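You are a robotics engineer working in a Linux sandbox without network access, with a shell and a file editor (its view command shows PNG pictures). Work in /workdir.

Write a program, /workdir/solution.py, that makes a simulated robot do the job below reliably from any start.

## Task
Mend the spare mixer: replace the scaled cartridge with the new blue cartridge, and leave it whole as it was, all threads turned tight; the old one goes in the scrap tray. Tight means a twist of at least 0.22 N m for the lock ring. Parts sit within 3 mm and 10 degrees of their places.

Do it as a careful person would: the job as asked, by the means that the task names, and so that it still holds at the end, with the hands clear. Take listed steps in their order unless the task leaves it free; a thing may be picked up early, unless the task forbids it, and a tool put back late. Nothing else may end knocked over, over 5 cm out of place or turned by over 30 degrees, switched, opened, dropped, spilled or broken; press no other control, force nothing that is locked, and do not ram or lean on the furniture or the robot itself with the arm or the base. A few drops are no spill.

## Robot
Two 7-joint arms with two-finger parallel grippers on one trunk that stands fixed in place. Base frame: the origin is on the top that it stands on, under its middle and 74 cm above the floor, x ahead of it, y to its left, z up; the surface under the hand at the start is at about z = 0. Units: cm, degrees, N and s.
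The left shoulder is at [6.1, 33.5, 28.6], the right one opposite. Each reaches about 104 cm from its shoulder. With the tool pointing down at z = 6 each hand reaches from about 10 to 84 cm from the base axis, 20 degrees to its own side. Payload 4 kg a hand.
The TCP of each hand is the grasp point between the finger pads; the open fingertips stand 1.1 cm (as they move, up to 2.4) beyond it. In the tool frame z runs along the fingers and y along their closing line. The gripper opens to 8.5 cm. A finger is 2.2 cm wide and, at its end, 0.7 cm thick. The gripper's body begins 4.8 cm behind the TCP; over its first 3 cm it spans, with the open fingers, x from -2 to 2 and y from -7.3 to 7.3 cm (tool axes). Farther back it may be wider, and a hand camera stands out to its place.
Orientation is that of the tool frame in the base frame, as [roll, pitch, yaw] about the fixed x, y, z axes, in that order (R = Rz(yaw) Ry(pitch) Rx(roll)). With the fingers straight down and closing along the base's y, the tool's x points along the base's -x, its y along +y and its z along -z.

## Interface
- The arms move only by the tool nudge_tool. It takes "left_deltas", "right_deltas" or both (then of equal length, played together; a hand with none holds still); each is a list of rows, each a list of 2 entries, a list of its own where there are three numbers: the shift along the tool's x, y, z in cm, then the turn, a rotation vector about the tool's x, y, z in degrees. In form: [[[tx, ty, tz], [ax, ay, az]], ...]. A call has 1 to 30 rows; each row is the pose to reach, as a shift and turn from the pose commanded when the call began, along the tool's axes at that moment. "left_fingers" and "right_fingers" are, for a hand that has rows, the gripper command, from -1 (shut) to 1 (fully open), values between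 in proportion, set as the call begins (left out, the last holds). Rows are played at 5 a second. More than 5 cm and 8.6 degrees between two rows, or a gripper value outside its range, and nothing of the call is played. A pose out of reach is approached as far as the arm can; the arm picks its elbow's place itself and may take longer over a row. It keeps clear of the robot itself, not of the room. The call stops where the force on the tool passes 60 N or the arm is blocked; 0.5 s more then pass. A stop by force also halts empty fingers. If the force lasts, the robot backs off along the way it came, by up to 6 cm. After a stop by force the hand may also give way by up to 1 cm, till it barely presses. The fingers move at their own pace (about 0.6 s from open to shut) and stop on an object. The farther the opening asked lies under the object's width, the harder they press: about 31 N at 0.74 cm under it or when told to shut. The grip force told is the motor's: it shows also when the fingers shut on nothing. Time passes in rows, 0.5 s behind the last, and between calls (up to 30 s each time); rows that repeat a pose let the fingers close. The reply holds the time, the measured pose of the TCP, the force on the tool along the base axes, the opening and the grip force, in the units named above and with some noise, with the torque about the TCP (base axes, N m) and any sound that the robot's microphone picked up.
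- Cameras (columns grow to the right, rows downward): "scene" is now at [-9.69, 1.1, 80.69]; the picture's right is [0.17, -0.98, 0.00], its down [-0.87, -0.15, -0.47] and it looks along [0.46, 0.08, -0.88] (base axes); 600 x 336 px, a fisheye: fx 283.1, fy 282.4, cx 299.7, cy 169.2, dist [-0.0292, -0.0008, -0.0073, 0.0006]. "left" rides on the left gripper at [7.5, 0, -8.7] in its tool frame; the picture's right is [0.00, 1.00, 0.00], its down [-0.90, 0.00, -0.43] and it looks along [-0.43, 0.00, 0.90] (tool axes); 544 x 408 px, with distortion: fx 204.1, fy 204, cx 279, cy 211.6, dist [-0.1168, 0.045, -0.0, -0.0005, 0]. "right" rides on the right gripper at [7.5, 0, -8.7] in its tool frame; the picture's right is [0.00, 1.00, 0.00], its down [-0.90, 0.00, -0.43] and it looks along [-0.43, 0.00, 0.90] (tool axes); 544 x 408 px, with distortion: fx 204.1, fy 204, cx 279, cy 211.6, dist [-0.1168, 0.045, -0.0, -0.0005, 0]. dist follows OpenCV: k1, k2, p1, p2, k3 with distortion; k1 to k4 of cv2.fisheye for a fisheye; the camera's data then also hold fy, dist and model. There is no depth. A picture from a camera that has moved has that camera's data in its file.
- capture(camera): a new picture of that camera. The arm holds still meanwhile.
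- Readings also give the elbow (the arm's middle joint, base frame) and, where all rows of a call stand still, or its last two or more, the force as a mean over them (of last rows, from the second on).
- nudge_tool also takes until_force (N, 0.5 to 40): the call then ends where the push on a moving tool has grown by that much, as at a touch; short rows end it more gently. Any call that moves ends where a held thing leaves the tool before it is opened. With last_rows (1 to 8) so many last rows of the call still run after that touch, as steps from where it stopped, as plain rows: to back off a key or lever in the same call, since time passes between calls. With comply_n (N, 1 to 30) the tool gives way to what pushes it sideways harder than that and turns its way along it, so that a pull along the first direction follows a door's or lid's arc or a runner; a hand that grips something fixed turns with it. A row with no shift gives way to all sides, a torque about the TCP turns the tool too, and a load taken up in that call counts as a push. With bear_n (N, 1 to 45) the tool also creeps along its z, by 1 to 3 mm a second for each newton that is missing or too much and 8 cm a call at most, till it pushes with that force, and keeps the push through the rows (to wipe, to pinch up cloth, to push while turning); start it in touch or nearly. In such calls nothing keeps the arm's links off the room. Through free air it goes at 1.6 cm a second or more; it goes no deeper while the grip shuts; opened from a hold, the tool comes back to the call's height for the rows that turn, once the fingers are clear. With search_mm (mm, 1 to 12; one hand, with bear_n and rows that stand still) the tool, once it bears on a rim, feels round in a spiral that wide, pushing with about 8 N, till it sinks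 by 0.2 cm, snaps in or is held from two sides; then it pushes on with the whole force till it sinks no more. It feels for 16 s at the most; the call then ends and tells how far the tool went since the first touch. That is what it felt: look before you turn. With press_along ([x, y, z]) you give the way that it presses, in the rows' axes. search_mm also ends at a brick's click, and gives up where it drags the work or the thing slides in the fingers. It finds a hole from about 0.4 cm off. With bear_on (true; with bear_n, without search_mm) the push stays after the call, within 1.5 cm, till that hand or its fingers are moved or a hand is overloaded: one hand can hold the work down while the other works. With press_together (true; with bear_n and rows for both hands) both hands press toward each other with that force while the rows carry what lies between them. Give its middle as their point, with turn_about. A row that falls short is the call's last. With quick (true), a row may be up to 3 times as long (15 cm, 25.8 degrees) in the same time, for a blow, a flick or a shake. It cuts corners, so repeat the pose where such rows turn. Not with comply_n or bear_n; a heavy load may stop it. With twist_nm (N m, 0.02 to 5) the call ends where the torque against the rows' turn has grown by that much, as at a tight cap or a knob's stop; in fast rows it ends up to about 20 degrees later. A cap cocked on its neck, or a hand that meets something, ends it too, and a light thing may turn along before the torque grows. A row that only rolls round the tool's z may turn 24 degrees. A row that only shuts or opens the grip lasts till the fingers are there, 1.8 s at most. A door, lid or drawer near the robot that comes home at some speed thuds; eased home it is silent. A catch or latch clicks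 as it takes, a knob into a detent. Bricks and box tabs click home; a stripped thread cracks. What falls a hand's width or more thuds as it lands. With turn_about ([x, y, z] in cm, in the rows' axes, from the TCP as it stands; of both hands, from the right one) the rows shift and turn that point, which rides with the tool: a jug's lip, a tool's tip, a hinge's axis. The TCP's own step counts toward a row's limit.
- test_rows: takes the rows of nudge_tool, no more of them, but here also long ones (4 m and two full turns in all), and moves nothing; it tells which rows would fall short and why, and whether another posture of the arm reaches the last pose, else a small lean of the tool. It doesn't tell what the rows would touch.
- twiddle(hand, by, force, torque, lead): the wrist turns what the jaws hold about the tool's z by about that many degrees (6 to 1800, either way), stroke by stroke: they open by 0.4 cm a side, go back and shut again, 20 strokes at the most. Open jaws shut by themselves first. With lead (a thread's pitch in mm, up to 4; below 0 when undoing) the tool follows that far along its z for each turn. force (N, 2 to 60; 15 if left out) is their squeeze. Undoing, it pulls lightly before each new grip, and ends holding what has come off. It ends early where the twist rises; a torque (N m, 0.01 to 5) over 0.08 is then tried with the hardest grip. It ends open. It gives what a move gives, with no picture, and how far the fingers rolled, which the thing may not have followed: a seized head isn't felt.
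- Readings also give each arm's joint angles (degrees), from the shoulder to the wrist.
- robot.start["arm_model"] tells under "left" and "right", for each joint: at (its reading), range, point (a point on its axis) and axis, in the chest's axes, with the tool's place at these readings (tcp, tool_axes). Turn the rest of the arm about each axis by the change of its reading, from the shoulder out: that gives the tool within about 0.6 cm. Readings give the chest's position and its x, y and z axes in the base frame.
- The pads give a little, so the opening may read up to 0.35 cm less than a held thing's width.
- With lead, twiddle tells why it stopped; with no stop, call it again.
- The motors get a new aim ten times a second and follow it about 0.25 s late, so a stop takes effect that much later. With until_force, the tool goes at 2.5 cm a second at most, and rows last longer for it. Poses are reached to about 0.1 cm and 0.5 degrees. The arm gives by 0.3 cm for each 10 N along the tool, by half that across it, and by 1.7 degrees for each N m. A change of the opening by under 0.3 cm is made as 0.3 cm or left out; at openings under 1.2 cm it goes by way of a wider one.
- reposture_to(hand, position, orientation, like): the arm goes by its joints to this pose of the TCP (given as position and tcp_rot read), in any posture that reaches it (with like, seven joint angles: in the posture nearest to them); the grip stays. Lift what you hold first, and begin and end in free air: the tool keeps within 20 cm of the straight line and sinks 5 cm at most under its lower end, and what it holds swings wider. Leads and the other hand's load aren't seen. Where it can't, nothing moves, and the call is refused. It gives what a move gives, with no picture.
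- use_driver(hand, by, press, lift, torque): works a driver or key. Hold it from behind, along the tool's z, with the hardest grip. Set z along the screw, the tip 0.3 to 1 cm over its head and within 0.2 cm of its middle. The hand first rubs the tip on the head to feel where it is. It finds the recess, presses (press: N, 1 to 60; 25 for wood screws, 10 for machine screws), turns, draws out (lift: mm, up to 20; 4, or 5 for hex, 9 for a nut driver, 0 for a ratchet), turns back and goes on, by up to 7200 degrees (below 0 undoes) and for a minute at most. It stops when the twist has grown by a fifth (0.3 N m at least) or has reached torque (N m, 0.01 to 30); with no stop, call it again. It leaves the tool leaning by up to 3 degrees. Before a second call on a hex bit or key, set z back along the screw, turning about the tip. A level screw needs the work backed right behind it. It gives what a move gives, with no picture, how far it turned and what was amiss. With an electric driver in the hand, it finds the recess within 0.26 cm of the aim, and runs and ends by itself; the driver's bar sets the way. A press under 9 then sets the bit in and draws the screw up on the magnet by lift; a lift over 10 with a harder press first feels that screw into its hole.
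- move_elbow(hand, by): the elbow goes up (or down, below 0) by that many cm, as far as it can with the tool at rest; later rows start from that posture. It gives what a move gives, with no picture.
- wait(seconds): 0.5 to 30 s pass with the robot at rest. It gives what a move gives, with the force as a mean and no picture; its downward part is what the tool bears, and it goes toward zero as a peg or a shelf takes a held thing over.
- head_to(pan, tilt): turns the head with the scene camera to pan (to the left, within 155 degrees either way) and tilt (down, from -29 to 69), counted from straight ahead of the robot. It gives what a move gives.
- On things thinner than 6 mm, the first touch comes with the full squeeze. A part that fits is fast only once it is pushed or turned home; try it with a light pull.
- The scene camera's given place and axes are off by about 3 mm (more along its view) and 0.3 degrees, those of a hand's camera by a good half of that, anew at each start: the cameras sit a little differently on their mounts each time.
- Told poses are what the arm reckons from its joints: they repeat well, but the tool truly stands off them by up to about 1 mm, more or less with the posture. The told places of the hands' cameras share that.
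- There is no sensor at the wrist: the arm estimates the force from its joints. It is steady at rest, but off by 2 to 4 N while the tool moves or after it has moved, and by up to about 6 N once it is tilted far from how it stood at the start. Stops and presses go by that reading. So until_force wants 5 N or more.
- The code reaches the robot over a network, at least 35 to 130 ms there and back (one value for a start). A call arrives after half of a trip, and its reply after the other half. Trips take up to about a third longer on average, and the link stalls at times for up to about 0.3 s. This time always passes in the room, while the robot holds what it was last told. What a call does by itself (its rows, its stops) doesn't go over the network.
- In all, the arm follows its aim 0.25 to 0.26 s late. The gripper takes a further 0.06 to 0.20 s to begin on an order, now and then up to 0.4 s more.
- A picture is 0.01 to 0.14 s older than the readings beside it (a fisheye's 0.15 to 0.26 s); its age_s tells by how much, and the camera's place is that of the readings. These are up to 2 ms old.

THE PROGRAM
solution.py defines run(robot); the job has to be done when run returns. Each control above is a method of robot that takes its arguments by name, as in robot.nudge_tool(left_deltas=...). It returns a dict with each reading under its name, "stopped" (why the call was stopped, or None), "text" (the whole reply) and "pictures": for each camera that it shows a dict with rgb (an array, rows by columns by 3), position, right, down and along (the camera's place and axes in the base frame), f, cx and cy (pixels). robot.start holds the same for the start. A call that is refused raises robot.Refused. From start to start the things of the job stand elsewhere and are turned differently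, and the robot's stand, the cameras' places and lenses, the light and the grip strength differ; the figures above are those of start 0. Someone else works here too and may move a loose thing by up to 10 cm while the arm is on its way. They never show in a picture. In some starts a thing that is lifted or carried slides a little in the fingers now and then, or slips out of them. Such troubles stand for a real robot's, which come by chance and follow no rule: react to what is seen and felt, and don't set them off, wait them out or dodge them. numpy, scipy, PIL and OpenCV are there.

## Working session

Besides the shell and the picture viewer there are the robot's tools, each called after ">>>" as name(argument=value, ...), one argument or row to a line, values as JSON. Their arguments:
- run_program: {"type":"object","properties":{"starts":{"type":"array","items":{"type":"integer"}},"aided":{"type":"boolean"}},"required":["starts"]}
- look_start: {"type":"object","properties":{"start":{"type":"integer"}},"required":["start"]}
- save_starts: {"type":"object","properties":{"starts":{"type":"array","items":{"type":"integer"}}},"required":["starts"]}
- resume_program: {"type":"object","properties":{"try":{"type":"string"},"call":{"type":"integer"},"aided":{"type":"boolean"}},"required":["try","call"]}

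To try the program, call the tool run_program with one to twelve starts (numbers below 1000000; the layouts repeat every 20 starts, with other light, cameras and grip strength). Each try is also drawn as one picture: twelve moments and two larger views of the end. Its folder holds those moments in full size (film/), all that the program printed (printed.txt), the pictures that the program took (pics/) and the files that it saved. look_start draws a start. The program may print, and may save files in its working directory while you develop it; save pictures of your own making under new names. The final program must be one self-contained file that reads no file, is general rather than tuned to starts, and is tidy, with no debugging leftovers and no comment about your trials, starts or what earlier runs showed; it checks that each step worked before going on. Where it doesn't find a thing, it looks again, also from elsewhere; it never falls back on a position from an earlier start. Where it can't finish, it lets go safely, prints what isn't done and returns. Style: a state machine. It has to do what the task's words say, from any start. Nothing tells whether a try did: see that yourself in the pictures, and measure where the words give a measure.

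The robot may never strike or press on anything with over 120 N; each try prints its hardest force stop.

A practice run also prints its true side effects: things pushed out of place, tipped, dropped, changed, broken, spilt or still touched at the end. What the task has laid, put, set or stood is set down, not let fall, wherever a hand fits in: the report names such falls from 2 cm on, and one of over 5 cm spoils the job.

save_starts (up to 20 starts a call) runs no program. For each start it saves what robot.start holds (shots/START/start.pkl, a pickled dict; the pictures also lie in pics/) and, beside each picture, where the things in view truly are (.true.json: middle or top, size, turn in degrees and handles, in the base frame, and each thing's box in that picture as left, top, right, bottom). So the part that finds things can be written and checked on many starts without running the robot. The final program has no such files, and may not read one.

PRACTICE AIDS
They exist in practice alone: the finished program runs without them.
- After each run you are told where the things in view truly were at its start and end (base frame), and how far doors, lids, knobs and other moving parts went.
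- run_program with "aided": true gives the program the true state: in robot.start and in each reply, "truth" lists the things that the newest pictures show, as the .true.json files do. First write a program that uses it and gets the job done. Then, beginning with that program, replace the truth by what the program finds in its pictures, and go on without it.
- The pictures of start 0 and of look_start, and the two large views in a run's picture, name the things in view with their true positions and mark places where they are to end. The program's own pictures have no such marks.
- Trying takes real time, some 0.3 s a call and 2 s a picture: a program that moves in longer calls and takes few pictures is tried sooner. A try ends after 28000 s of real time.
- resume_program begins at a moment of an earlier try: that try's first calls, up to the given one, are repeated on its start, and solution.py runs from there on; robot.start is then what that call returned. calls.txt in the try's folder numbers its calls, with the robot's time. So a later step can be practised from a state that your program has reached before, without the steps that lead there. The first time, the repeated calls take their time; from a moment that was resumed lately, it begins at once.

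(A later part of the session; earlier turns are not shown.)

```bash
cd /workdir; sed -n 1,420p dev/sol.py
```

```text
"""Swap the cartridge of a single-lever mixer.

The left arm does the work, guided by the camera on its hand. After every step it
looks down into the mixer, and the part that it sees on top decides the next state.

Lengths are in cm and angles in degrees. A pose is [x, y, z, yaw, tilt, roll]: a frame
with z up, rolled about x, tilted about y and then turned about the vertical. A part's
frame sits at the foot of its axis, with x along the spout once it is home. The hand's
frame sits at the TCP, with z up the wrist and the camera on the side of -x.
"""
import re
from collections import Counter
from contextlib import suppress
from dataclasses import dataclass
from itertools import chain, islice, product
from typing import Callable

import cv2
import numpy as np
from scipy.ndimage import gaussian_filter1d
from scipy.spatial.distance import cdist
from scipy.spatial.transform import Rotation

X, Y, Z, YAW, TILT = range(5)


class Trouble(Exception):
    """A step did not work."""


# ---------------------------------------------------------------- geometry

def make_pose(xy=(0, 0), z=0.0, yaw=0.0, tilt=0.0, roll=0.0):
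    return np.array([xy[X], xy[Y], z, yaw, tilt, roll], float)


def raised(pose, by):
    return pose + make_pose(z=by)


def at_height(pose, z):
    return raised(pose, z - pose[Z])


def backed(pose, by):
    """The pose moved along its own z."""
    return np.r_[place(pose, (0, 0, by)), pose[3:]]


def shifted(pose, ahead, left):
    """The pose moved on its level, ahead along its yaw and to the left of that."""
    return np.r_[place(make_pose(pose, *pose[2:4]), (ahead, left, 0)), pose[3:]]


def frame(pose):
    return Rotation.from_euler("ZYX", pose[3:], degrees=True).as_matrix()


def angles_of(axes):
    yaw, tilt, roll = Rotation.from_matrix(axes).as_euler("ZYX", degrees=True)
    return wrap(yaw, YAW_LOW), tilt, roll


def place(pose, points):
    return np.asarray(points, float) @ frame(pose).T + pose[:3]


def wrap(angle, low=-180):
    return (angle - low) % 360 + low


def bearing(vector):
    return np.degrees(np.arctan2(vector[Y], vector[X]))


def apart(a, b):
    return np.hypot(a[X] - b[X], a[Y] - b[Y])


@dataclass
class Box:
    """An upright prism on a rectangle with rounded corners. Its pose lies in its top."""
    pose: np.ndarray
    half: tuple = (0.0, 0.0)
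    rounding: float = 0.0
    depth: float = 50.0

    def outside(self, points):
        """How far points lie outside it, seen from above; below zero within."""
        local = (np.asarray(points)[..., :2] - self.pose[:2]) @ frame(self.pose)[:2, :2]
        over = np.abs(local) - self.half
        within = np.minimum(over.max(-1), 0)
        return np.linalg.norm(np.maximum(over, 0), axis=-1) + within - self.rounding

    def corners(self, margin=0.0):
        top = arc(self.rounding + margin + 1e-3, 0, count=16)[:, :3]
        top += np.sign(top) * [*self.half, 0]
        return place(self.pose, np.vstack([top, top - [0, 0, self.depth]]))


# An edge is a row of points with their tangents, run with the inside on its left.

def arc(radius, z, start=0, end=360, count=48):
    turn = np.radians(start + (end - start) * (np.arange(count) + 0.5) / count)
    cos, sin = np.cos(turn), np.sin(turn)
    return np.c_[radius * cos, radius * sin, 0 * turn + z, -sin, cos, 0 * turn]


def line(start, end, count):
    way = np.subtract(end, start)
    points = start + (np.arange(count)[:, None] + 0.5) / count * way
    return np.c_[points, np.tile(way / np.linalg.norm(way), (count, 1))]


def square(half, z):
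    side = line((half, -0.7 * half, z), (half, 0.7 * half, z), 6).reshape(-1, 3)
    turns = [make_pose(yaw=yaw) for yaw in (0, 90, 180, 270)]
    return np.vstack([place(turn, side).reshape(-1, 6) for turn in turns])


# An outline is a row of short strokes as (one end, other end, normal, least, most).
# A stroke shows while the line of sight's share along its normal lies between the last two.

def strokes(points, normals, least, most=2.0):
    count = len(points) - 1
    return np.c_[points[:-1], points[1:], np.broadcast_to(normals, (count, 3)),
                 np.tile((least, most), (count, 1))]


def ridge(start, end, normal, least=-0.5, most=2.0):
    count = int(np.linalg.norm(np.subtract(end, start)) / 0.7) + 2
    return strokes(np.linspace(start, end, count), normal / np.linalg.norm(normal), least, most)


def rim(radius, z, rise, least=-0.5, count=20):
    """A round edge whose normals rise by this angle."""
    points = arc(radius, z, -180 / count, 360 + 180 / count, count + 1)[:, :3]
    normals = arc(np.cos(np.radians(rise)), np.sin(np.radians(rise)), count=count)[:, :3]
    return strokes(points, normals, least)


def flank(low, high):
    """A cone's side between two circles, each as (radius, z). It shows where sight grazes it."""
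    normal = high[1] - low[1], low[0] - high[0]
    ends = zip(*(arc(*circle, count=24)[:, :3] for circle in (low, high, normal)))
    return np.vstack([ridge(*end, -0.11, 0.11) for end in ends])


# ---------------------------------------------------------------- colours

LIGHT, WARMTH, GREEN = range(3)
WEIGHTS = np.float32([1.0, 3.5, 6.0])       # what a step in each of them counts for


def is_chrome(colour):
    return (np.abs(colour[..., WARMTH]) < 0.06) & (np.abs(colour[..., GREEN]) < 0.02)


def is_brass(colour):
    return (colour[..., WARMTH] > 0.2) & (colour[..., GREEN] > 0.035)


def is_blue(colour):
    return colour[..., WARMTH] < -0.1


def is_red(colour):
    return colour[..., GREEN] < -0.08


def is_wood(colour):
    return colour[..., WARMTH] > 0.13


def is_scale(colour):
    return (np.abs(colour[..., WARMTH] - 0.11) < 0.055) & (colour[..., GREEN] > 0.002)


def white_balance(rgb):
    """Gains that turn the room's prevailing grey into a neutral mid grey."""
    pixels = cv2.blur(rgb.astype(np.float32), (5, 5))[::3, ::3].reshape(-1, 3)
    pixels = pixels[(pixels.min(1) > 35) & (pixels.max(1) < 245)]
    tint = np.log(pixels / pixels[:, 1:2])
    warmth = tint[:, 0] - tint[:, 2]
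    grey = warmth < np.percentile(warmth, 60)
    for _ in range(3):
        grey = np.abs(tint - np.median(tint[grey], 0)).max(1) < 0.08
    return 120 / np.median(pixels[grey], 0)


# How the colour changes across an edge, going outward.
ANY = (0, 0, 0)
WARMER = (0, 1, 0)
LIGHTER = (1, 0, 0)
OFF_CHROME = (-0.4, 0.9, 0)
OFF_BRASS = (0, -0.5, -0.8)
ONTO_BRASS = (0, 0.5, 0.8)


# ---------------------------------------------------------------- the things

@dataclass(frozen=True, eq=False)
class Part:
    name: str
    colour: Callable
    contrast: float         # how strong its edges are in a picture
    area: float             # seen from above
    shape: tuple            # cylinders as (x, bottom, top, radius)
    edges: tuple            # what shows from above when it stands loose
    outline: np.ndarray     # what shows of it from any side
    rests: tuple            # the tilts and rolls in which it may lie after a fall
    pinches: tuple          # where it can be taken then, as (point, closing lines, width)
    width: float            # where it is gripped
    grip: float             # the TCP's height over its foot
    seat: float             # its foot's height when it is home
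    entry: float            # how far above the seat it first meets the mixer
    caught: float           # up to this far above the seat it cannot fall off
    probe: tuple            # opening, and the TCP's height with the fingertips on it at home
    grip_turns: tuple = ()  # the hand's yaw against its own; any, if it is round
    snaps: bool = False     # whether it clicks home
    steady: float = 30.0    # let go at up to this lean, it settles upright

    @property
    def skin(self):
        return self.outline[::2, :3]

    @property
    def middle(self):
        return (self.skin.max(0) + self.skin.min(0)) / 2


ACROSS = arc(1, 0, -7.5, 172.5, 12)[:, :3]
ALONG = np.array([(0, 0, 1.0)])
ANY_TILT = ((0, 0), (35, 0), (90, 0), (145, 0), (180, 0))
CARTRIDGE = dict(
    area=9.6, shape=((0, 0, 3.6, 1.9), (0, 3.6, 4.9, 1.25), (0, 4.9, 6.8, 0.65)),
    edges=((arc(1.71, 3.6, -160, 160, 60), WARMER), (square(0.46, 6.8), ANY)),
    outline=np.vstack([rim(1.75, 0, -45), flank((1.75, 0), (1.75, 3.6)), rim(1.75, 3.6, 45),
                       flank((1.25, 3.7), (1.25, 4.9)), rim(1.25, 4.9, 45, -0.3),
                       flank((0.53, 5.0), (0.53, 6.8)), rim(0.55, 6.8, 45, -0.3, count=8)]),
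    rests=((0, 0), (55, 0), (90, 0), (135, 0)),
    pinches=(((0, 0, 2.2), ACROSS, 3.5), ((0, 0, 3.4), ALONG, 6.8), ((0, 0, 4.9), ACROSS, 2.5)),
    width=0.9, grip=7.4, seat=11.75, entry=3.5, caught=2.0, probe=(0.0, 20.9),
    grip_turns=(0, 90, 180, 270))
OLD = Part("scaled cartridge", is_scale, contrast=0.08, **CARTRIDGE)
BLUE = Part("blue cartridge", is_blue, contrast=0.11, **CARTRIDGE)
RING = Part(
    "lock ring", is_brass, contrast=0.16, area=18.0, shape=((0, 0, 1.7, 2.45),),
    edges=((arc(2.32, 1.7), (0, -0.3, -0.95)), (arc(1.3, 1.7), (0.7, 0, 0.7))),
    outline=np.vstack([rim(2.15, 0, -90, 0.1), rim(2.38, 0, -45), flank((2.4, 0), (2.4, 1.7)),
                       rim(2.35, 1.7, 45), rim(1.3, 1.7, 90, 0.1), rim(1.3, 1.5, -110, 0.6)]),
    rests=ANY_TILT, pinches=(((0, 0, 0.85), ACROSS, 4.87),),
    width=4.87, grip=2.25, seat=14.1, entry=3.2, caught=2.2, probe=(3.2, 18.1))
DOME = Part(
    "dome cover", is_chrome, contrast=0.16, area=23.0, shape=((0, 0, 2.9, 2.75),),
    edges=((arc(2.6, 2.0), WARMER), (arc(1.28, 2.9), LIGHTER)),
    outline=np.vstack([rim(2.55, 0, -90, 0.1), rim(2.72, 0, -45, 0.0), rim(2.62, 1.9, 75, 0.5),
                       flank((2.45, 2.3), (1.9, 2.8)), rim(1.3, 2.9, 90, 0.1),
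                       rim(1.28, 2.85, 90, 0.1), rim(1.28, 2.8, -105, 0.75)]),
    rests=ANY_TILT, pinches=(((0, 0, 1.1), ACROSS, 5.5),),
    width=5.5, grip=2.5, seat=13.85, entry=2.4, caught=1.35, probe=(3.0, 19.05), snaps=True)
HANDLE = Part(
    "handle", is_chrome, contrast=0.14, area=19.0,
    shape=((0, 0, 2.5, 1.7), (2.5, 1.0, 2.3, 1.0), (4.2, 1.4, 2.5, 1.0),
           (5.9, 1.7, 2.7, 1.0), (7.6, 2.0, 2.9, 1.0)),
    edges=((arc(1.7, 1.85, 35, 325, 40), ANY),
           (np.vstack([line((2.2, -0.76, 1.9), (8.2, -0.76, 2.85), 16),
                       line((8.2, 0.76, 2.85), (2.2, 0.76, 1.9), 16)]), WARMER),
           (line((8.35, -0.5, 2.9), (8.35, 0.5, 2.9), 8), WARMER)),
    outline=np.vstack([
        rim(0.55, 0, -90, 0.3, count=8), rim(1.7, 0, -45), flank((1.7, 0), (1.7, 1.85)),
        rim(1.68, 1.9, 30), flank((1.6, 2.0), (0.7, 2.45)),
        *(ridge((2.0, 0.75 * y, 1.57 + 0.3 * z), (8.4, 0.75 * y, 2.6 + 0.3 * z), (0, y, z))
          for y in (-1, 1) for z in (-1, 1)),
        *(ridge((8.4, -0.75, 2.6 + 0.3 * z), (8.4, 0.75, 2.6 + 0.3 * z), (1, 0, z))
          for z in (-1, 1))]),
    rests=((0, 0), (19, 0), (4, 180), (7, 90), (7, -90)),
    pinches=(((0, 0, 1.1), ACROSS[4:9], 3.4), ((3.6, 0, 1.83), ACROSS[6:7], 1.5),
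             ((3.6, 0, 1.83), np.array([(-0.16, 0, 0.99)]), 0.6)),
    width=3.4, grip=2.6, seat=17.05, entry=1.6, caught=1.0, probe=(0.0, 21.63),
    grip_turns=(0, 180), snaps=True, steady=56.0)
STACK = (None, BLUE, RING, DOME, HANDLE)


def level_of(part):
    return STACK.index(BLUE if part is OLD else part)


# The mixer's top from above, and the parts that may then be uppermost.
MIXER_TOPS = (
    (((arc(2.75, 15.95, 25, 335, 60), OFF_CHROME),), (HANDLE,)),
    (((arc(2.75, 15.95, 25, 335, 60), OFF_CHROME), (arc(1.33, 16.7), LIGHTER)), (DOME,)),
    (((arc(2.35, 15.8), OFF_BRASS), (arc(1.32, 15.8), ONTO_BRASS)), (RING,)),
    (((arc(2.25, 15.2), OFF_BRASS), (arc(1.77, 15.2), ONTO_BRASS)), (OLD, BLUE, None)))
BOARD_TOP, BLOCK_TOP, NECK_TOP = 1.0, 5.0, 15.2
TRAY_FLOOR, TRAY_RIM = 1.4, 3.5
PITCH, THREAD_TURN = 0.15, 1080
TIGHT = 0.35            # N m, with a margin over what is asked

SHOULDER = np.array([6.1, 33.5])
FEET = [Box(make_pose(xy, 13), rounding=5.0, depth=13)  # of the robot's trunk and its two arms
        for xy in ((0, 0), SHOULDER, SHOULDER * (1, -1))]
TOO_NEAR = Box(make_pose(SHOULDER), rounding=27.0)      # round the shoulder the arm is cramped
UNWINDING = SHOULDER + (23, -23)        # with the hand here, the upper arm is free to spin
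FLIP = np.diag([-1.0, 1.0, -1.0])       # from the hand's frame to the tool's
CAMERA = np.array([-7.5, 0.0, 8.7])
PADS = 1.4              # a part is pinched this far beyond the TCP
TIPS = 2.3              # and the shut fingers end this far beyond it
FAINT, CLEAR = 0.04, 0.11       # how clearly a fallen part shows: at the least, and for certain
FINGER_ROW = 235        # below this row of its pictures the hand sees itself
YAW_LOW = -45           # the wrist's whole turn begins here
MID_YAW = 120           # and has about its middle here
WRIST_PLAY = 160        # over the mixer it turns this far to either side of that
STROKE = (15, 255)      # the wrist's yaws between which the ring is turned
PROBES = ((0, 0), (-0.17, 0), (0.17, 0), (0, 0.17), (0, -0.17), (-0.34, 0), (0.34, 0))
PASSING_HEIGHT = 26.0   # here the empty fingers pass over the mixer
SAFE_HEIGHT = 31.0      # here the fingers pass over everything on the bench
CEILING = 34.0          # up to here the wrist passes under the shelf


# ---------------------------------------------------------------- seeing

@dataclass
class Blob:
    area: float
    middle: np.ndarray
    core: np.ndarray        # the middle of the largest circle within it
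    girth: float            # that circle's radius
    box: Box                # the smallest rectangle round it, x along its length


def closed(mask, size):
    return cv2.morphologyEx(np.uint8(mask), cv2.MORPH_CLOSE, np.ones((size, size), np.uint8)) > 0


class View:
    """A picture, held as light, warmth and green, with its camera's geometry."""

    def __init__(self, picture, gain, shift=0.0):
        red, green, blue = cv2.split(picture["rgb"].astype(np.float32) * np.float32(gain))
        total = red + green + blue + 20
        self.colour = cv2.merge([np.log(total / 380), (red - blue) / total,
                                 (green - (red + blue) / 2) / total])
        self.smooth = cv2.GaussianBlur(self.colour, (0, 0), 1.0)
        u, _, vt = np.linalg.svd([picture["right"], picture["down"], picture["along"]])
        self.axes = u @ vt
        self.position = np.add(picture["position"], shift)
        self.focal = np.array([picture["f"], picture.get("fy", picture["f"])])
        self.centre = np.array([picture["cx"], picture["cy"]])
        self.dist = picture["dist"]
        self.fisheye = "fish" in picture["model"]

    def project(self, points):
        local = (points - self.position) @ self.axes.T
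        xy = local[..., :2] / np.maximum(local[..., 2:], 1e-3)
        r2, k = (xy ** 2).sum(-1, keepdims=True), self.dist
        if self.fisheye:
            r = np.sqrt(r2) + 1e-9
            t = np.arctan(r)
            xy = xy * t / r * np.polyval([k[3], k[2], k[1], k[0], 1], t * t)
        else:
            x, y = xy[..., :1], xy[..., 1:]
            skew = [2 * k[2] * x * y + k[3] * (r2 + 2 * x * x),
                    2 * k[3] * x * y + k[2] * (r2 + 2 * y * y)]
            xy = xy * np.polyval([k[4], k[1], k[0], 1], r2) + np.concatenate(skew, -1)
        return xy * self.focal + self.centre

    def read(self, pixels, image=None):
        grid = pixels.astype(np.float32).reshape(len(pixels), -1, 2)
        values = cv2.remap(self.colour if image is None else image, grid, None, cv2.INTER_LINEAR)
        return values.reshape(pixels.shape[:-1] + (-1,))

    def colour_at(self, points):
        return self.read(self.project(points))

    def covered(self, boxes, margin=0.0):
        """The pixels that these boxes cover."""
        mask = np.zeros(self.colour.shape[:2], np.uint8)
        for box in boxes:
            pixels = self.project(box.corners(margin)).clip(-1e4, 1e4).astype(np.int32)
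            cv2.fillConvexPoly(mask, cv2.convexHull(pixels), 1)
        return mask > 0

    def levels(self):
        return np.uint8(np.clip(self.smooth * WEIGHTS * 50 + 128, 0, 255))

    def sharp(self, least=12):
        """The pixels on and between sharp edges."""
        steps = cv2.morphologyEx(self.levels(), cv2.MORPH_GRADIENT, np.ones((5, 5), np.uint8))
        return closed(steps.max(2) > least, 11)

    def stands_out(self):
        """The pixels of small, sharply drawn things."""
        levels = self.levels()
        return self.sharp() & (cv2.absdiff(levels, cv2.medianBlur(levels, 51)).max(2) > 8)

    def edge_maps(self, hidden, contrast):
        """How clearly edges run in each of eight headings, from a loose to a strict match."""
        down, right = np.gradient(cv2.GaussianBlur(self.colour, (0, 0), 0.8) * WEIGHTS, axis=(0, 1))
        slopes = np.array([np.linalg.norm(down * np.cos(heading) - right * np.sin(heading), axis=2)
                           for heading in np.arange(8, dtype=np.float32) * np.pi / 8])
        top = slopes.max(0) + 1e-6
        known = ~self.covered(hidden, 0.2)
        known[FINGER_ROW:] = known[0] = known[:, 0] = known[:, -1] = False
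        # Chrome is much fainter against the grey bench than against wood.
        by_wood = cv2.dilate(np.uint8(is_wood(self.smooth)), np.ones((35, 35), np.uint8)) > 0
        boost, bar = np.float32([np.where(by_wood, 1.0, 2.5), np.where(by_wood, 0.45, 0.55)])
        edges = np.tanh(boost * top / contrast) * (slopes / top) ** 6 * known
        maps = []
        for reach in (3, 2, 1):
            disc = cv2.getStructuringElement(cv2.MORPH_ELLIPSE, (2 * reach + 1,) * 2)
            near = [cv2.GaussianBlur(cv2.dilate(edge, disc), (0, 0), 0.5 + 0.6 * reach)
                    for edge in edges]
            maps.append((np.array(near) - bar) * known)
        return maps

    def blobs(self, mask, z, bridge=0.3, step=0.1, reach=42):
        """The patches of a mask, laid on the level z, the largest first."""
        mask = mask.astype(np.float32)
        if not self.fisheye:
```

```bash
cd /workdir; sed -n 420,880p dev/sol.py
```

```text
        if not self.fisheye:
            mask[FINGER_ROW:] = 0
        sighted = self.position + self.axes[2] * (z - self.position[Z]) / self.axes[2, Z]
        origin = sighted[:2] - reach
        ticks = np.arange(0, 2 * reach, step)
        xs, ys = np.meshgrid(ticks + origin[X], ticks + origin[Y])
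        pixels = self.project(np.dstack([xs, ys, 0 * xs + z]))
        plan = np.uint8(self.read(pixels, mask)[..., 0] > 0.5)
        for operation, size in ((cv2.MORPH_OPEN, 0.3), (cv2.MORPH_CLOSE, bridge)):
            plan = cv2.morphologyEx(plan, operation, np.ones((int(size / step) | 1,) * 2, np.uint8))
        found = []
        for contour in cv2.findContours(plan, cv2.RETR_EXTERNAL, cv2.CHAIN_APPROX_SIMPLE)[0]:
            if cv2.contourArea(contour) * step ** 2 < 2:
                continue
            filled = cv2.drawContours(np.zeros_like(plan), [contour], 0, 1, -1)
            depth = cv2.distanceTransform(filled, cv2.DIST_L2, 5)
            middle, core = (np.argwhere(patch).mean(0)[::-1] * step + origin
                            for patch in (filled, depth > 0.95 * depth.max()))
            centre, size, yaw = cv2.minAreaRect(contour)
            pose = make_pose(np.multiply(centre, step) + origin, z, yaw + 90 * (size[1] > size[0]))
            box = Box(pose, (max(size) * step / 2, min(size) * step / 2))
            found.append(Blob(filled.sum() * step ** 2, middle, core, depth.max() * step, box))
        return sorted(found, key=lambda blob: -blob.area)

    def edge_strength(self, pixels, along, sense, offsets):
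        """How clearly an edge of the given sense shows at each offset across each point."""
        across = along @ [[0, 1], [-1, 0]]
        grid = (pixels[:, None, None] + offsets[:, None, None] * across[:, None, None]
                + np.array([[-1], [0], [1]]) * along[:, None, None])
        step = offsets[1] - offsets[0]
        slope = gaussian_filter1d(self.read(grid).mean(2), 0.7 / step, axis=1, order=1)
        slope *= WEIGHTS / step
        return np.where(sense.any(1)[:, None], np.maximum((slope * sense[:, None]).sum(2), 0),
                        np.linalg.norm(slope, axis=2))

    def fit(self, edges, pose, reach=0.8, turn=0):
        """Shift and turn a model onto the picture. Gives its pose and the share that shows."""
        model = np.vstack([points for points, _ in edges])
        member = np.repeat(np.eye(len(edges)), [len(points) for points, _ in edges], axis=0)
        sense = member @ [change for _, change in edges]
        free = [X, Y, YAW] if turn else [X, Y]
        each, step = np.arange(len(model)), 0.25
        pose, swell = np.array(pose, float), np.zeros(len(edges))

        def measure(moves):
            pixels = self.project(place(pose, model[:, :3]))
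            along = self.project(place(pose, model[:, :3] + 0.01 * model[:, 3:])) - pixels
            along /= np.linalg.norm(along, axis=1, keepdims=True)
            nudged = [self.project(place(pose + 0.01 * unit, model[:, :3]))
                      for unit in np.eye(6)[:4]]
            rates = ((np.array(nudged) - pixels) * (along @ [[0, 1], [-1, 0]])).sum(2).T / 0.01
            span = int((np.abs(moves @ rates.T).max() + 5) / step)
            offsets = np.arange(-span, span + 1) * step
            return rates, offsets, self.edge_strength(pixels, along, sense, offsets)

        shifts, turns = np.arange(-reach, reach + 0.01, 0.06), np.arange(-turn, turn + 1)
        moves = np.stack(np.meshgrid(shifts, shifts, 0, turns), -1).reshape(-1, 4)
        rates, offsets, strength = measure(moves)
        index = np.rint((moves @ rates.T - offsets[0]) / step).astype(int)
        pose[:4] += moves[np.tanh(strength / 0.15)[each, index].mean(1).argmax()]

        for _ in range(3):
            rates, offsets, strength = measure(np.zeros(4))
            inner = strength[:, 1:-1]
            peaks = inner * (inner >= strength[:, :-2]) * (inner > strength[:, 2:])
            near = np.exp(-0.5 * ((offsets[1:-1] - (member @ swell)[:, None]) / 1.2) ** 2)
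            best = (peaks * near).argmax(1) + 1
            before, top, after = (strength[each, best + k] for k in (-1, 0, 1))
            bend = np.minimum(before - 2 * top + after, -1e-6)
            seen = offsets[best] + step / 2 * (before - after) / bend
            trust = np.tanh(top / 0.12) ** 2 * (np.abs(seen) < 3)
            system = np.c_[rates[:, free], member]
            damping = np.diag([0.01] * len(free) + [1.5] * len(edges))
            answer = np.r_[np.zeros(len(free)), swell]
            for _ in range(6):
                weighted = system.T * trust / (1 + ((seen - system @ answer) / 0.5) ** 2) ** 2
                answer = np.linalg.solve(weighted @ system + damping, weighted @ seen)
            pose[free] += answer[:len(free)]
            swell = answer[len(free):]
        good = (top > 0.06) & (np.abs(seen - system @ answer) < 0.6) & (np.abs(seen) < 2)
        return pose, np.mean(good @ member / member.sum(0))


def find_board(view):
    for blob in view.blobs(is_wood(view.smooth), BOARD_TOP, bridge=2.0, step=0.25, reach=60):
        if 26 < blob.box.half[0] < 30.5 and 12 < blob.box.half[1] < 15.5:
            blob.box.pose[YAW] = blob.box.pose[YAW] % 180
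            return blob.box
    return None


def find_tray(view):
    for blob in view.blobs(is_red(view.smooth), TRAY_RIM - 0.5, bridge=1.0):
        if 4.5 < blob.box.half[0] < 7 and 3.5 < blob.box.half[1] < 6:
            return Box(at_height(blob.box.pose, TRAY_RIM), (5.5, 4.5), depth=TRAY_RIM - BOARD_TOP)
    return None


def find_surroundings(view, board):
    """Boxes round what lies off the board: past its ends, the wall, and the leaning leaflet."""
    def box(origin, ahead, left, half, top):
        return Box(at_height(shifted(origin, ahead, left), top), half, depth=top)

    length, width = board.half
    corner = shifted(board.pose, length, -width - 2)
    beyond = view.covered([box(board.pose, 0, -width - 13, (45, 10), BOARD_TOP)])
    for blob in view.blobs(view.sharp(8) & beyond, 0, bridge=3.0, step=0.2)[:1]:
        blob.box.pose[YAW] %= 180
        if blob.box.half[0] > 8 and abs(blob.box.pose[YAW] - board.pose[YAW]) < 15:
            corner = shifted(blob.box.pose, *np.add(blob.box.half, (0.5, 1.0)))
    return [*(box(board.pose, end * (length + 30), 0, (15, 45), 14) for end in (-1, 1)),
            box(board.pose, 0, -width - 34, (60, 10), 30),
            *(box(corner, -40, -8.5 - top / 2, (40, 10), top) for top in range(3, 28, 3))]


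def find_mixer(view, board):
    """The mixer's rough pose: a metal disc with the spout for a tail."""
    metal = is_chrome(view.smooth) | is_brass(view.smooth)
    inland = Box(board.pose, np.subtract(board.half, 1.0), depth=0)
    for blob in view.blobs(metal & view.covered([inland]), NECK_TOP):
        if 2.0 < blob.girth < 3.8 and blob.box.half[0] > 6:
            return make_pose(blob.core, yaw=bearing(blob.middle - blob.core))
    return None


def uppermost(view, mixer):
    """Tell the part on top of the mixer by the colours round its axis."""
    def zone(z, inner, outer):
        rings = [arc(radius, z)[:, :3] for radius in np.linspace(inner, outer, 4)]
        return np.median(view.colour_at(place(mixer, np.vstack(rings))), 0)

    collar, body, neck = zone(16.5, 0.8, 1.1), zone(15.5, 1.45, 1.65), zone(15.5, 1.92, 2.15)
    if neck[WARMTH] < 0.15:
        return HANDLE if is_chrome(collar) else DOME
    if is_brass(body):
        return RING
    if is_blue(collar):
        return BLUE
    return OLD if collar[LIGHT] - neck[LIGHT] > -0.35 else None


def read_mixer(view, guess, least):
    """The mixer's pose and its uppermost part, from a picture taken straight above it."""
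    fits = [(*view.fit(edges, guess), parts) for edges, parts in MIXER_TOPS]
    for pose, quality, parts in sorted(fits, key=lambda fitted: -fitted[1]):
        part = uppermost(view, pose)
        if quality > least and part in parts:
            along, across = np.meshgrid(np.linspace(4, 11, 30), np.linspace(-1.8, 1.8, 61))
            strip = np.dstack([along, across, 0 * along + 13])
            for _ in range(5):
                warmth = view.colour_at(place(pose, strip))[..., WARMTH]
                spout = np.clip((0.09 - warmth) / 0.04, 0, 1)
                pose[YAW] += bearing([(spout * along).sum(), (spout * across).sum()])
            if 0.3 < spout.mean() < 0.8:
                return pose, part
    return None


def key_yaw(view, pose):
    """The yaw of a standing blue cartridge, whose key points away from the spout."""
    rims = [arc(radius, 3.6, count=360)[:, :3] for radius in (1.86, 1.93, 2.0)]
    warmth = view.colour_at(pose[:3] + rims)[..., WARMTH]
    blueness = np.clip(-warmth / 0.15, 0, 1).mean(0)
    return gaussian_filter1d(blueness, 5, mode="wrap").argmax() + 0.5 - 180


def handle_rest(view, guess):
    """The handle stands level, or has sunk onto its lever, which then looks shorter."""
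    def sharpness(pose):
        along, across = np.meshgrid(np.arange(8.0, 8.75, 0.08), (-0.3, -0.1, 0.1, 0.3))
        end = view.colour_at(place(pose, np.dstack([along, across, 0 * along + 2.9]))).mean(0)
        return np.linalg.norm((end[3:] - end[:-3]) * [0.5, 3.5, 0], axis=1).max()

    level = view.fit(HANDLE.edges[:2], guess, reach=1.2, turn=8)[0]
    sunk = shifted(level, -0.55, 0) + make_pose(z=0.58, tilt=19)
    return max(level, sunk, key=sharpness)


def read_part(view, part, guess):
    """A standing part's pose and how well it fits, from a picture taken straight above it."""
    if part is BLUE:
        guess = view.fit(part.edges[:1], guess)[0]
        guess[YAW] = key_yaw(view, guess)
    elif part is HANDLE:
        guess = handle_rest(view, guess)
    turn = 8 if part.grip_turns else 0
    pose = view.fit(part.edges, guess, turn=turn)[0]
    return view.fit(part.edges[:2], pose, reach=0.3, turn=turn // 4)


def support(views, maps, outline, axes, centres):
    """How much edge the pictures show along an outline in many poses, and its length in them."""
    total, length = np.zeros((2, len(axes)))
    for view, edges in zip(views, maps):
        sight = np.einsum("mi,mij->mj", view.position - centres, axes)
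        facing = sight / np.linalg.norm(sight, axis=1, keepdims=True) @ outline[:, 6:9].T
        which, stroke = np.nonzero((facing > outline[:, 9]) & (facing < outline[:, 10]))
        ends = outline[stroke, :6].reshape(-1, 2, 3) @ axes[which].transpose(0, 2, 1)
        ends = view.project(ends + centres[which, None])
        right, down = (ends[:, 1] - ends[:, 0]).T
        last_pixel = np.subtract(edges.shape[:0:-1], 1)
        column, row = np.rint(ends.mean(1)).clip(0, last_pixel).astype(int).T
        heading = np.rint(np.arctan2(down, right) * 8 / np.pi).astype(int) % 8
        total += np.bincount(which, np.hypot(right, down) * edges[heading, row, column], len(axes))
        length += np.bincount(which, np.hypot(right, down), len(axes))
    return total, length


def read_fallen(views, part, near, hidden, ground, rise=0.0):
    """The pose of a part that may lie anyhow, and how clearly it shows, from several sides.

    Poses are scattered round each of its rests, up to `rise` above the ground,
    and the best are varied ever more finely.
    """
    random, scatter, brood, middle = np.random.default_rng(0), 1500, 50, part.middle
    outline, skin = part.outline - np.r_[middle, middle, np.zeros(5)], part.skin[::2] - middle
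    loose, fair, strict = zip(*(view.edge_maps(hidden, part.contrast) for view in views))
    rounds = ((loose, 16, 0.35), (loose, 12, 0.3), (fair, 8, 0.2), (fair, 6, 0.15),
              (strict, 4, 0.12), (strict, 3, 0.08), (strict, 2, 0.06), (strict, 1, 0.04))
    found = []
    for rest in part.rests:
        angles = np.c_[random.uniform(0, 360, scatter), np.tile(rest, (scatter, 1))]
        axes = Rotation.from_euler("ZYX", angles, degrees=True).as_matrix()
        spots = random.normal(near[:2], 1.5, (scatter, 2))
        centres = np.c_[spots, ground(spots) - (axes[:, Z] @ skin.T).min(1)]
        centres[:, Z] += np.linspace(0, rise, scatter)
        score = support(views, loose, outline, axes, centres)[0]
        for maps, keep, size in rounds:
            parents = np.repeat(np.argsort(-score)[:keep], brood)
            steps = random.normal(0, size, (len(parents), 6))
            steps[::brood] = 0
            axes = Rotation.from_rotvec(steps[:, 3:] / 3).as_matrix() @ axes[parents]
            centres = centres[parents] + steps[:, :3]
            points = skin @ axes.transpose(0, 2, 1) + centres[:, None]
            centres[:, Z] += (ground(points, inset=0.6) - points[..., Z] - 0.25).max(1).clip(0)
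            score, length = support(views, maps, outline, axes, centres)
            best = score.reshape(keep, brood).argmax(1) + brood * np.arange(keep)
            axes, centres, score, length = axes[best], centres[best], score[best], length[best]
        pose = np.r_[centres[0] - axes[0] @ middle, angles_of(axes[0])]
        found.append((score[0], pose, score[0] / length[0]))
    return max(found, key=lambda fitted: fitted[0])[1:]


# ---------------------------------------------------------------- moving

class Arm:
    """One arm, steered by poses of its hand."""

    def __init__(self, robot, side):
        self.robot, self.side, self.reply = robot, side, robot.start
        self.latched = False        # whether a part was last heard to snap on, not to pop off

    def reading(self, name):
        return self.reply[f"{self.side}_{name}"]

    @property
    def opening(self):
        return self.reading("opening")

    @property
    def tool(self):
        return Rotation.from_euler("xyz", self.reading("tcp_rot"), degrees=True).as_matrix()

    @property
    def pose(self):
        return np.r_[self.reading("position"), angles_of(self.tool @ FLIP)]

    def rows(self, poses):
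        rows, last = [], np.zeros(3)
        for pose in poses:
            turn = Rotation.from_matrix(self.tool.T @ frame(pose) @ FLIP).as_rotvec(degrees=True)
            long_way = turn * (1 - 360 / max(np.linalg.norm(turn), 1e-9))
            if turn @ last < 0 and np.linalg.norm(long_way - last) < np.linalg.norm(turn - last):
                turn = long_way
            rows.append([(self.tool.T @ (pose[:3] - self.pose[:3])).tolist(), turn.tolist()])
            last = turn
        return rows

    def way(self, goals, step, turn, pause=1):
        """The poses along straight legs to the goals, with a pause at each corner."""
        poses, here = [], self.pose
        for goal in goals:
            leg = np.abs(goal - here)
            steps = max(np.linalg.norm(leg[:3]) / step, (leg[3:] @ (1, 2, 2) + 1) / turn)
            poses += [*np.linspace(here, goal, int(steps) + 2)[1:], *[goal] * pause]
            here = goal
        return poses

    def play(self, rows, opening=None, **options):
        """Play rows. Gives why the call was stopped, if it was."""
        options[f"{self.side}_deltas"] = rows
        if opening is not None:
            options[f"{self.side}_fingers"] = float(np.clip(opening / 4.25 - 1, -1, 1))
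        self.reply = self.robot.nudge_tool(**options)
        for sound in re.findall("snap|pop", str(self.reply.get("heard"))):
            self.latched = sound == "snap"
        return self.reply["stopped"]

    def follow(self, goals, step=4.0, **options):
        poses = self.way(goals, step, 8.0)
        for first in range(0, len(poses), 30):
            if self.play(self.rows(poses[first:first + 30]), **options):
                break
        return self.reply["stopped"]

    def stay(self, rows=3, **options):
        return self.play([[[0, 0, 0], [0, 0, 0]]] * rows, **options)

    def roll(self, angle, rate, pitch=0.0, **options):
        """Turn the hand about its own axis, rising along a thread of this pitch."""
        turns = np.linspace(0, angle, int(abs(angle) / rate) + 2)[1:].tolist()
        rows = [[[0, 0, -pitch * turn / 360], [0, 0, -turn]] for turn in turns]
        return self.play(rows, **options)

    def is_cramped(self):
        """Whether the arm has twisted, or the wrist is wound the wrong way for its yaws."""
        joints = self.reading("joint angles")
        wound = joints[6] + self.pose[YAW] - MID_YAW
        return joints[1] < -15 or max(abs(joints[2]), abs(joints[4])) > 50 or abs(wound) > 150

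    def raise_elbow(self):
        self.reply = self.robot.move_elbow(hand=self.side, by=40)

    def straighten(self, position):
        """Go upright to a position, with the elbow up and the twisting joints at their middle."""
        self.raise_elbow()
        self.reply = self.robot.reposture_to(
            hand=self.side, position=position.tolist(), orientation=[180, 0, MID_YAW - 180],
            like=[40, 10, 0, 95, 0, 70, 0])

    def can_follow(self, goals):
        rows = self.rows(self.way(goals, 50.0, 60.0, pause=0))
        return "every row is in reach" in self.robot.test_rows(**{f"{self.side}_deltas": rows})


def hand_balls(opening):
    """Balls (x, y, z, radius) that fill the hand and the wrist, in the hand's frame."""
    side = opening / 2
    half = [(-0.7, side + 0.45, -1.8, 0.45), (0.7, side + 0.45, -1.8, 0.45),
            (-0.6, side + 0.55, -0.4, 0.55), (0.6, side + 0.55, -0.4, 0.55),
            (0, side + 1.1, 1.8, 1.2), (0, side + 1.2, 4.6, 1.9), (0, 4.6, 7.2, 2.1),
            (0, 1.5, 6.8, 2.2), (-6, 2.2, 12.5, 2.5)]
    middle = [(4.2, 0, 9.3, 2.0), (-8.3, 0, 9.3, 2.0), (-4.5, 0, 10, 2.0), (0, 0, 11, 4.2),
              (0, 0, 17, 4.5), (0, 0, 24, 5.0), (0, 0, 31, 6.5)]
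    return np.vstack([half, np.multiply(half, [1, -1, 1, 1]), middle])


def underside(pose, balls):
    """The height of the lowest of the balls that ride on a pose."""
    return (place(pose, balls[:, :3])[:, Z] - balls[:, 3]).min()


def boxes_of(part, pose):
    """Upright boxes round a part."""
    boxes = []
    for x, bottom, top, radius in part.shape:
        foot, head = place(pose, [(x, 0, bottom), (x, 0, top)])
        height = abs(head[Z] - foot[Z]) + 2 * radius * np.hypot(*frame(pose)[:2, Z])
        middle = make_pose((foot + head) / 2, (foot[Z] + head[Z]) / 2, bearing(head - foot))
        boxes.append(Box(raised(middle, height / 2), (apart(foot, head) / 2, 0), radius, height))
    return boxes


def clearance(poses, balls, boxes):
    """The least gap between balls that ride on these poses and the boxes; below zero within."""
    points = np.array([place(pose, balls[:, :3]) for pose in poses])
    gaps = np.array([(box.outside(points),
                      np.abs(points[..., Z] - box.pose[Z] + box.depth / 2) - box.depth / 2)
                     for box in boxes])
    within = np.minimum(gaps.max(1), 0)
    return (np.linalg.norm(np.maximum(gaps, 0), axis=1) + within - balls[:, 3]).min()


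def upright_over(hand):
    return make_pose(hand, max(hand[Z], PASSING_HEIGHT), hand[YAW])


def hand_on(point, yaw, tilt, ground):
    """The hand with its pads on a point, or just so far above it that its tips clear the ground."""
    hand = backed(make_pose(point, point[Z], yaw, tilt), PADS)
    return raised(hand, max(ground - underside(hand, hand_balls(0)[:4]), 0))


class Hold:
    """How a part sits in the hand."""

    def __init__(self, part, pose, hand, width):
        self.part, self.width = part, width
        self.axes = frame(hand).T @ frame(pose)
        self.offset = frame(hand).T @ (pose[:3] - hand[:3])
        self.balls = np.c_[part.skin @ self.axes.T + self.offset, np.zeros(len(part.skin))]

    def hand_for(self, pose):
        axes = frame(pose) @ self.axes.T
        return np.r_[pose[:3] - axes @ self.offset, angles_of(axes)]

    def settled(self, hand, level):
        """The part's pose once it is let go there and stands upright on that level."""
        return make_pose(place(hand, self.offset), level, bearing(frame(hand) @ self.axes[:, X]))

    def fits(self, opening):
        """Whether the open hand is clear of the part."""
        hand = hand_balls(opening)
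        return (cdist(self.balls[:, :3], hand[:, :3]) > hand[:, 3]).all()

    def landings(self):
        """Poses of the hand over level ground to let go in, with their costs, the best first.

        The part is to settle upright, or else to lie square on its side, and hardly to fall.
        """
        upright = -np.degrees(np.arctan2(self.axes[X, Z], self.axes[Z, Z]))
        tilts = [tilt for tilt in (upright, upright - 90, upright + 90) if abs(tilt) < 80]
        side = np.sign(self.axes[Y, Z])
        rolls = (0, 45 * side, 60 * side) if abs(self.axes[Y, Z]) > 0.6 else (0,)
        balls, choices = hand_balls(self.width + 2), []
        for tilt, roll in product((*tilts, *range(-80, 81, 10)), rolls):
            hand = make_pose(tilt=tilt, roll=roll)
            lean = np.degrees(np.arccos(np.clip((frame(hand) @ self.axes)[Z, Z], -1, 1)))
            rest = -underside(hand, self.balls)
            fall = max(-0.1 - underside(hand, balls) - rest, 0)
            middle = place(hand, self.balls[:, :3].mean(0))[Z] + rest
            lying = 3 * abs(lean - 90) + 100 * (self.part is not OLD)
            cost = lean if lean < self.part.steady else lying
            cost += 20 * fall + 4 * middle + 0.05 * abs(tilt)
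            choices.append((cost, raised(hand, rest + fall)))
        return sorted(choices, key=lambda choice: choice[0])


# ---------------------------------------------------------------- the job

class Job:
    """The state machine. Each state does one step and returns the next state."""

    def __init__(self, robot):
        self.robot = robot
        self.arm = Arm(robot, "left")
        self.gain = None                # the hand camera's white balance
        self.camera_error = np.zeros(3)
        self.board = self.tray = self.mixer = None
        self.surroundings = []
        self.top = HANDLE               # the mixer's uppermost part
        self.places = {}                # the poses of the loose parts
        self.dome_turn = 0.0            # how far the round dome was turned to be set down
        self.held = None
        self.astray = None              # a part that has slipped from the hand
        self.rebuilding = False
        self.done = set()               # the parts that are where they are to end
        self.aim = None                 # the hand's last chosen goal
        self.failed_aims = []

    def run(self):
        state, steps, troubles = self.find_work, 0, Counter()
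        while state:
            try:
                state = state()
            except (Trouble, self.robot.Refused) as trouble:
                print(f"{state.__name__}: {trouble}")
                troubles[str(trouble)] += 1
                self.failed_aims += [] if self.aim is None else [self.aim]
                state = None if state == self.leave else self.recover
            steps += 1
```

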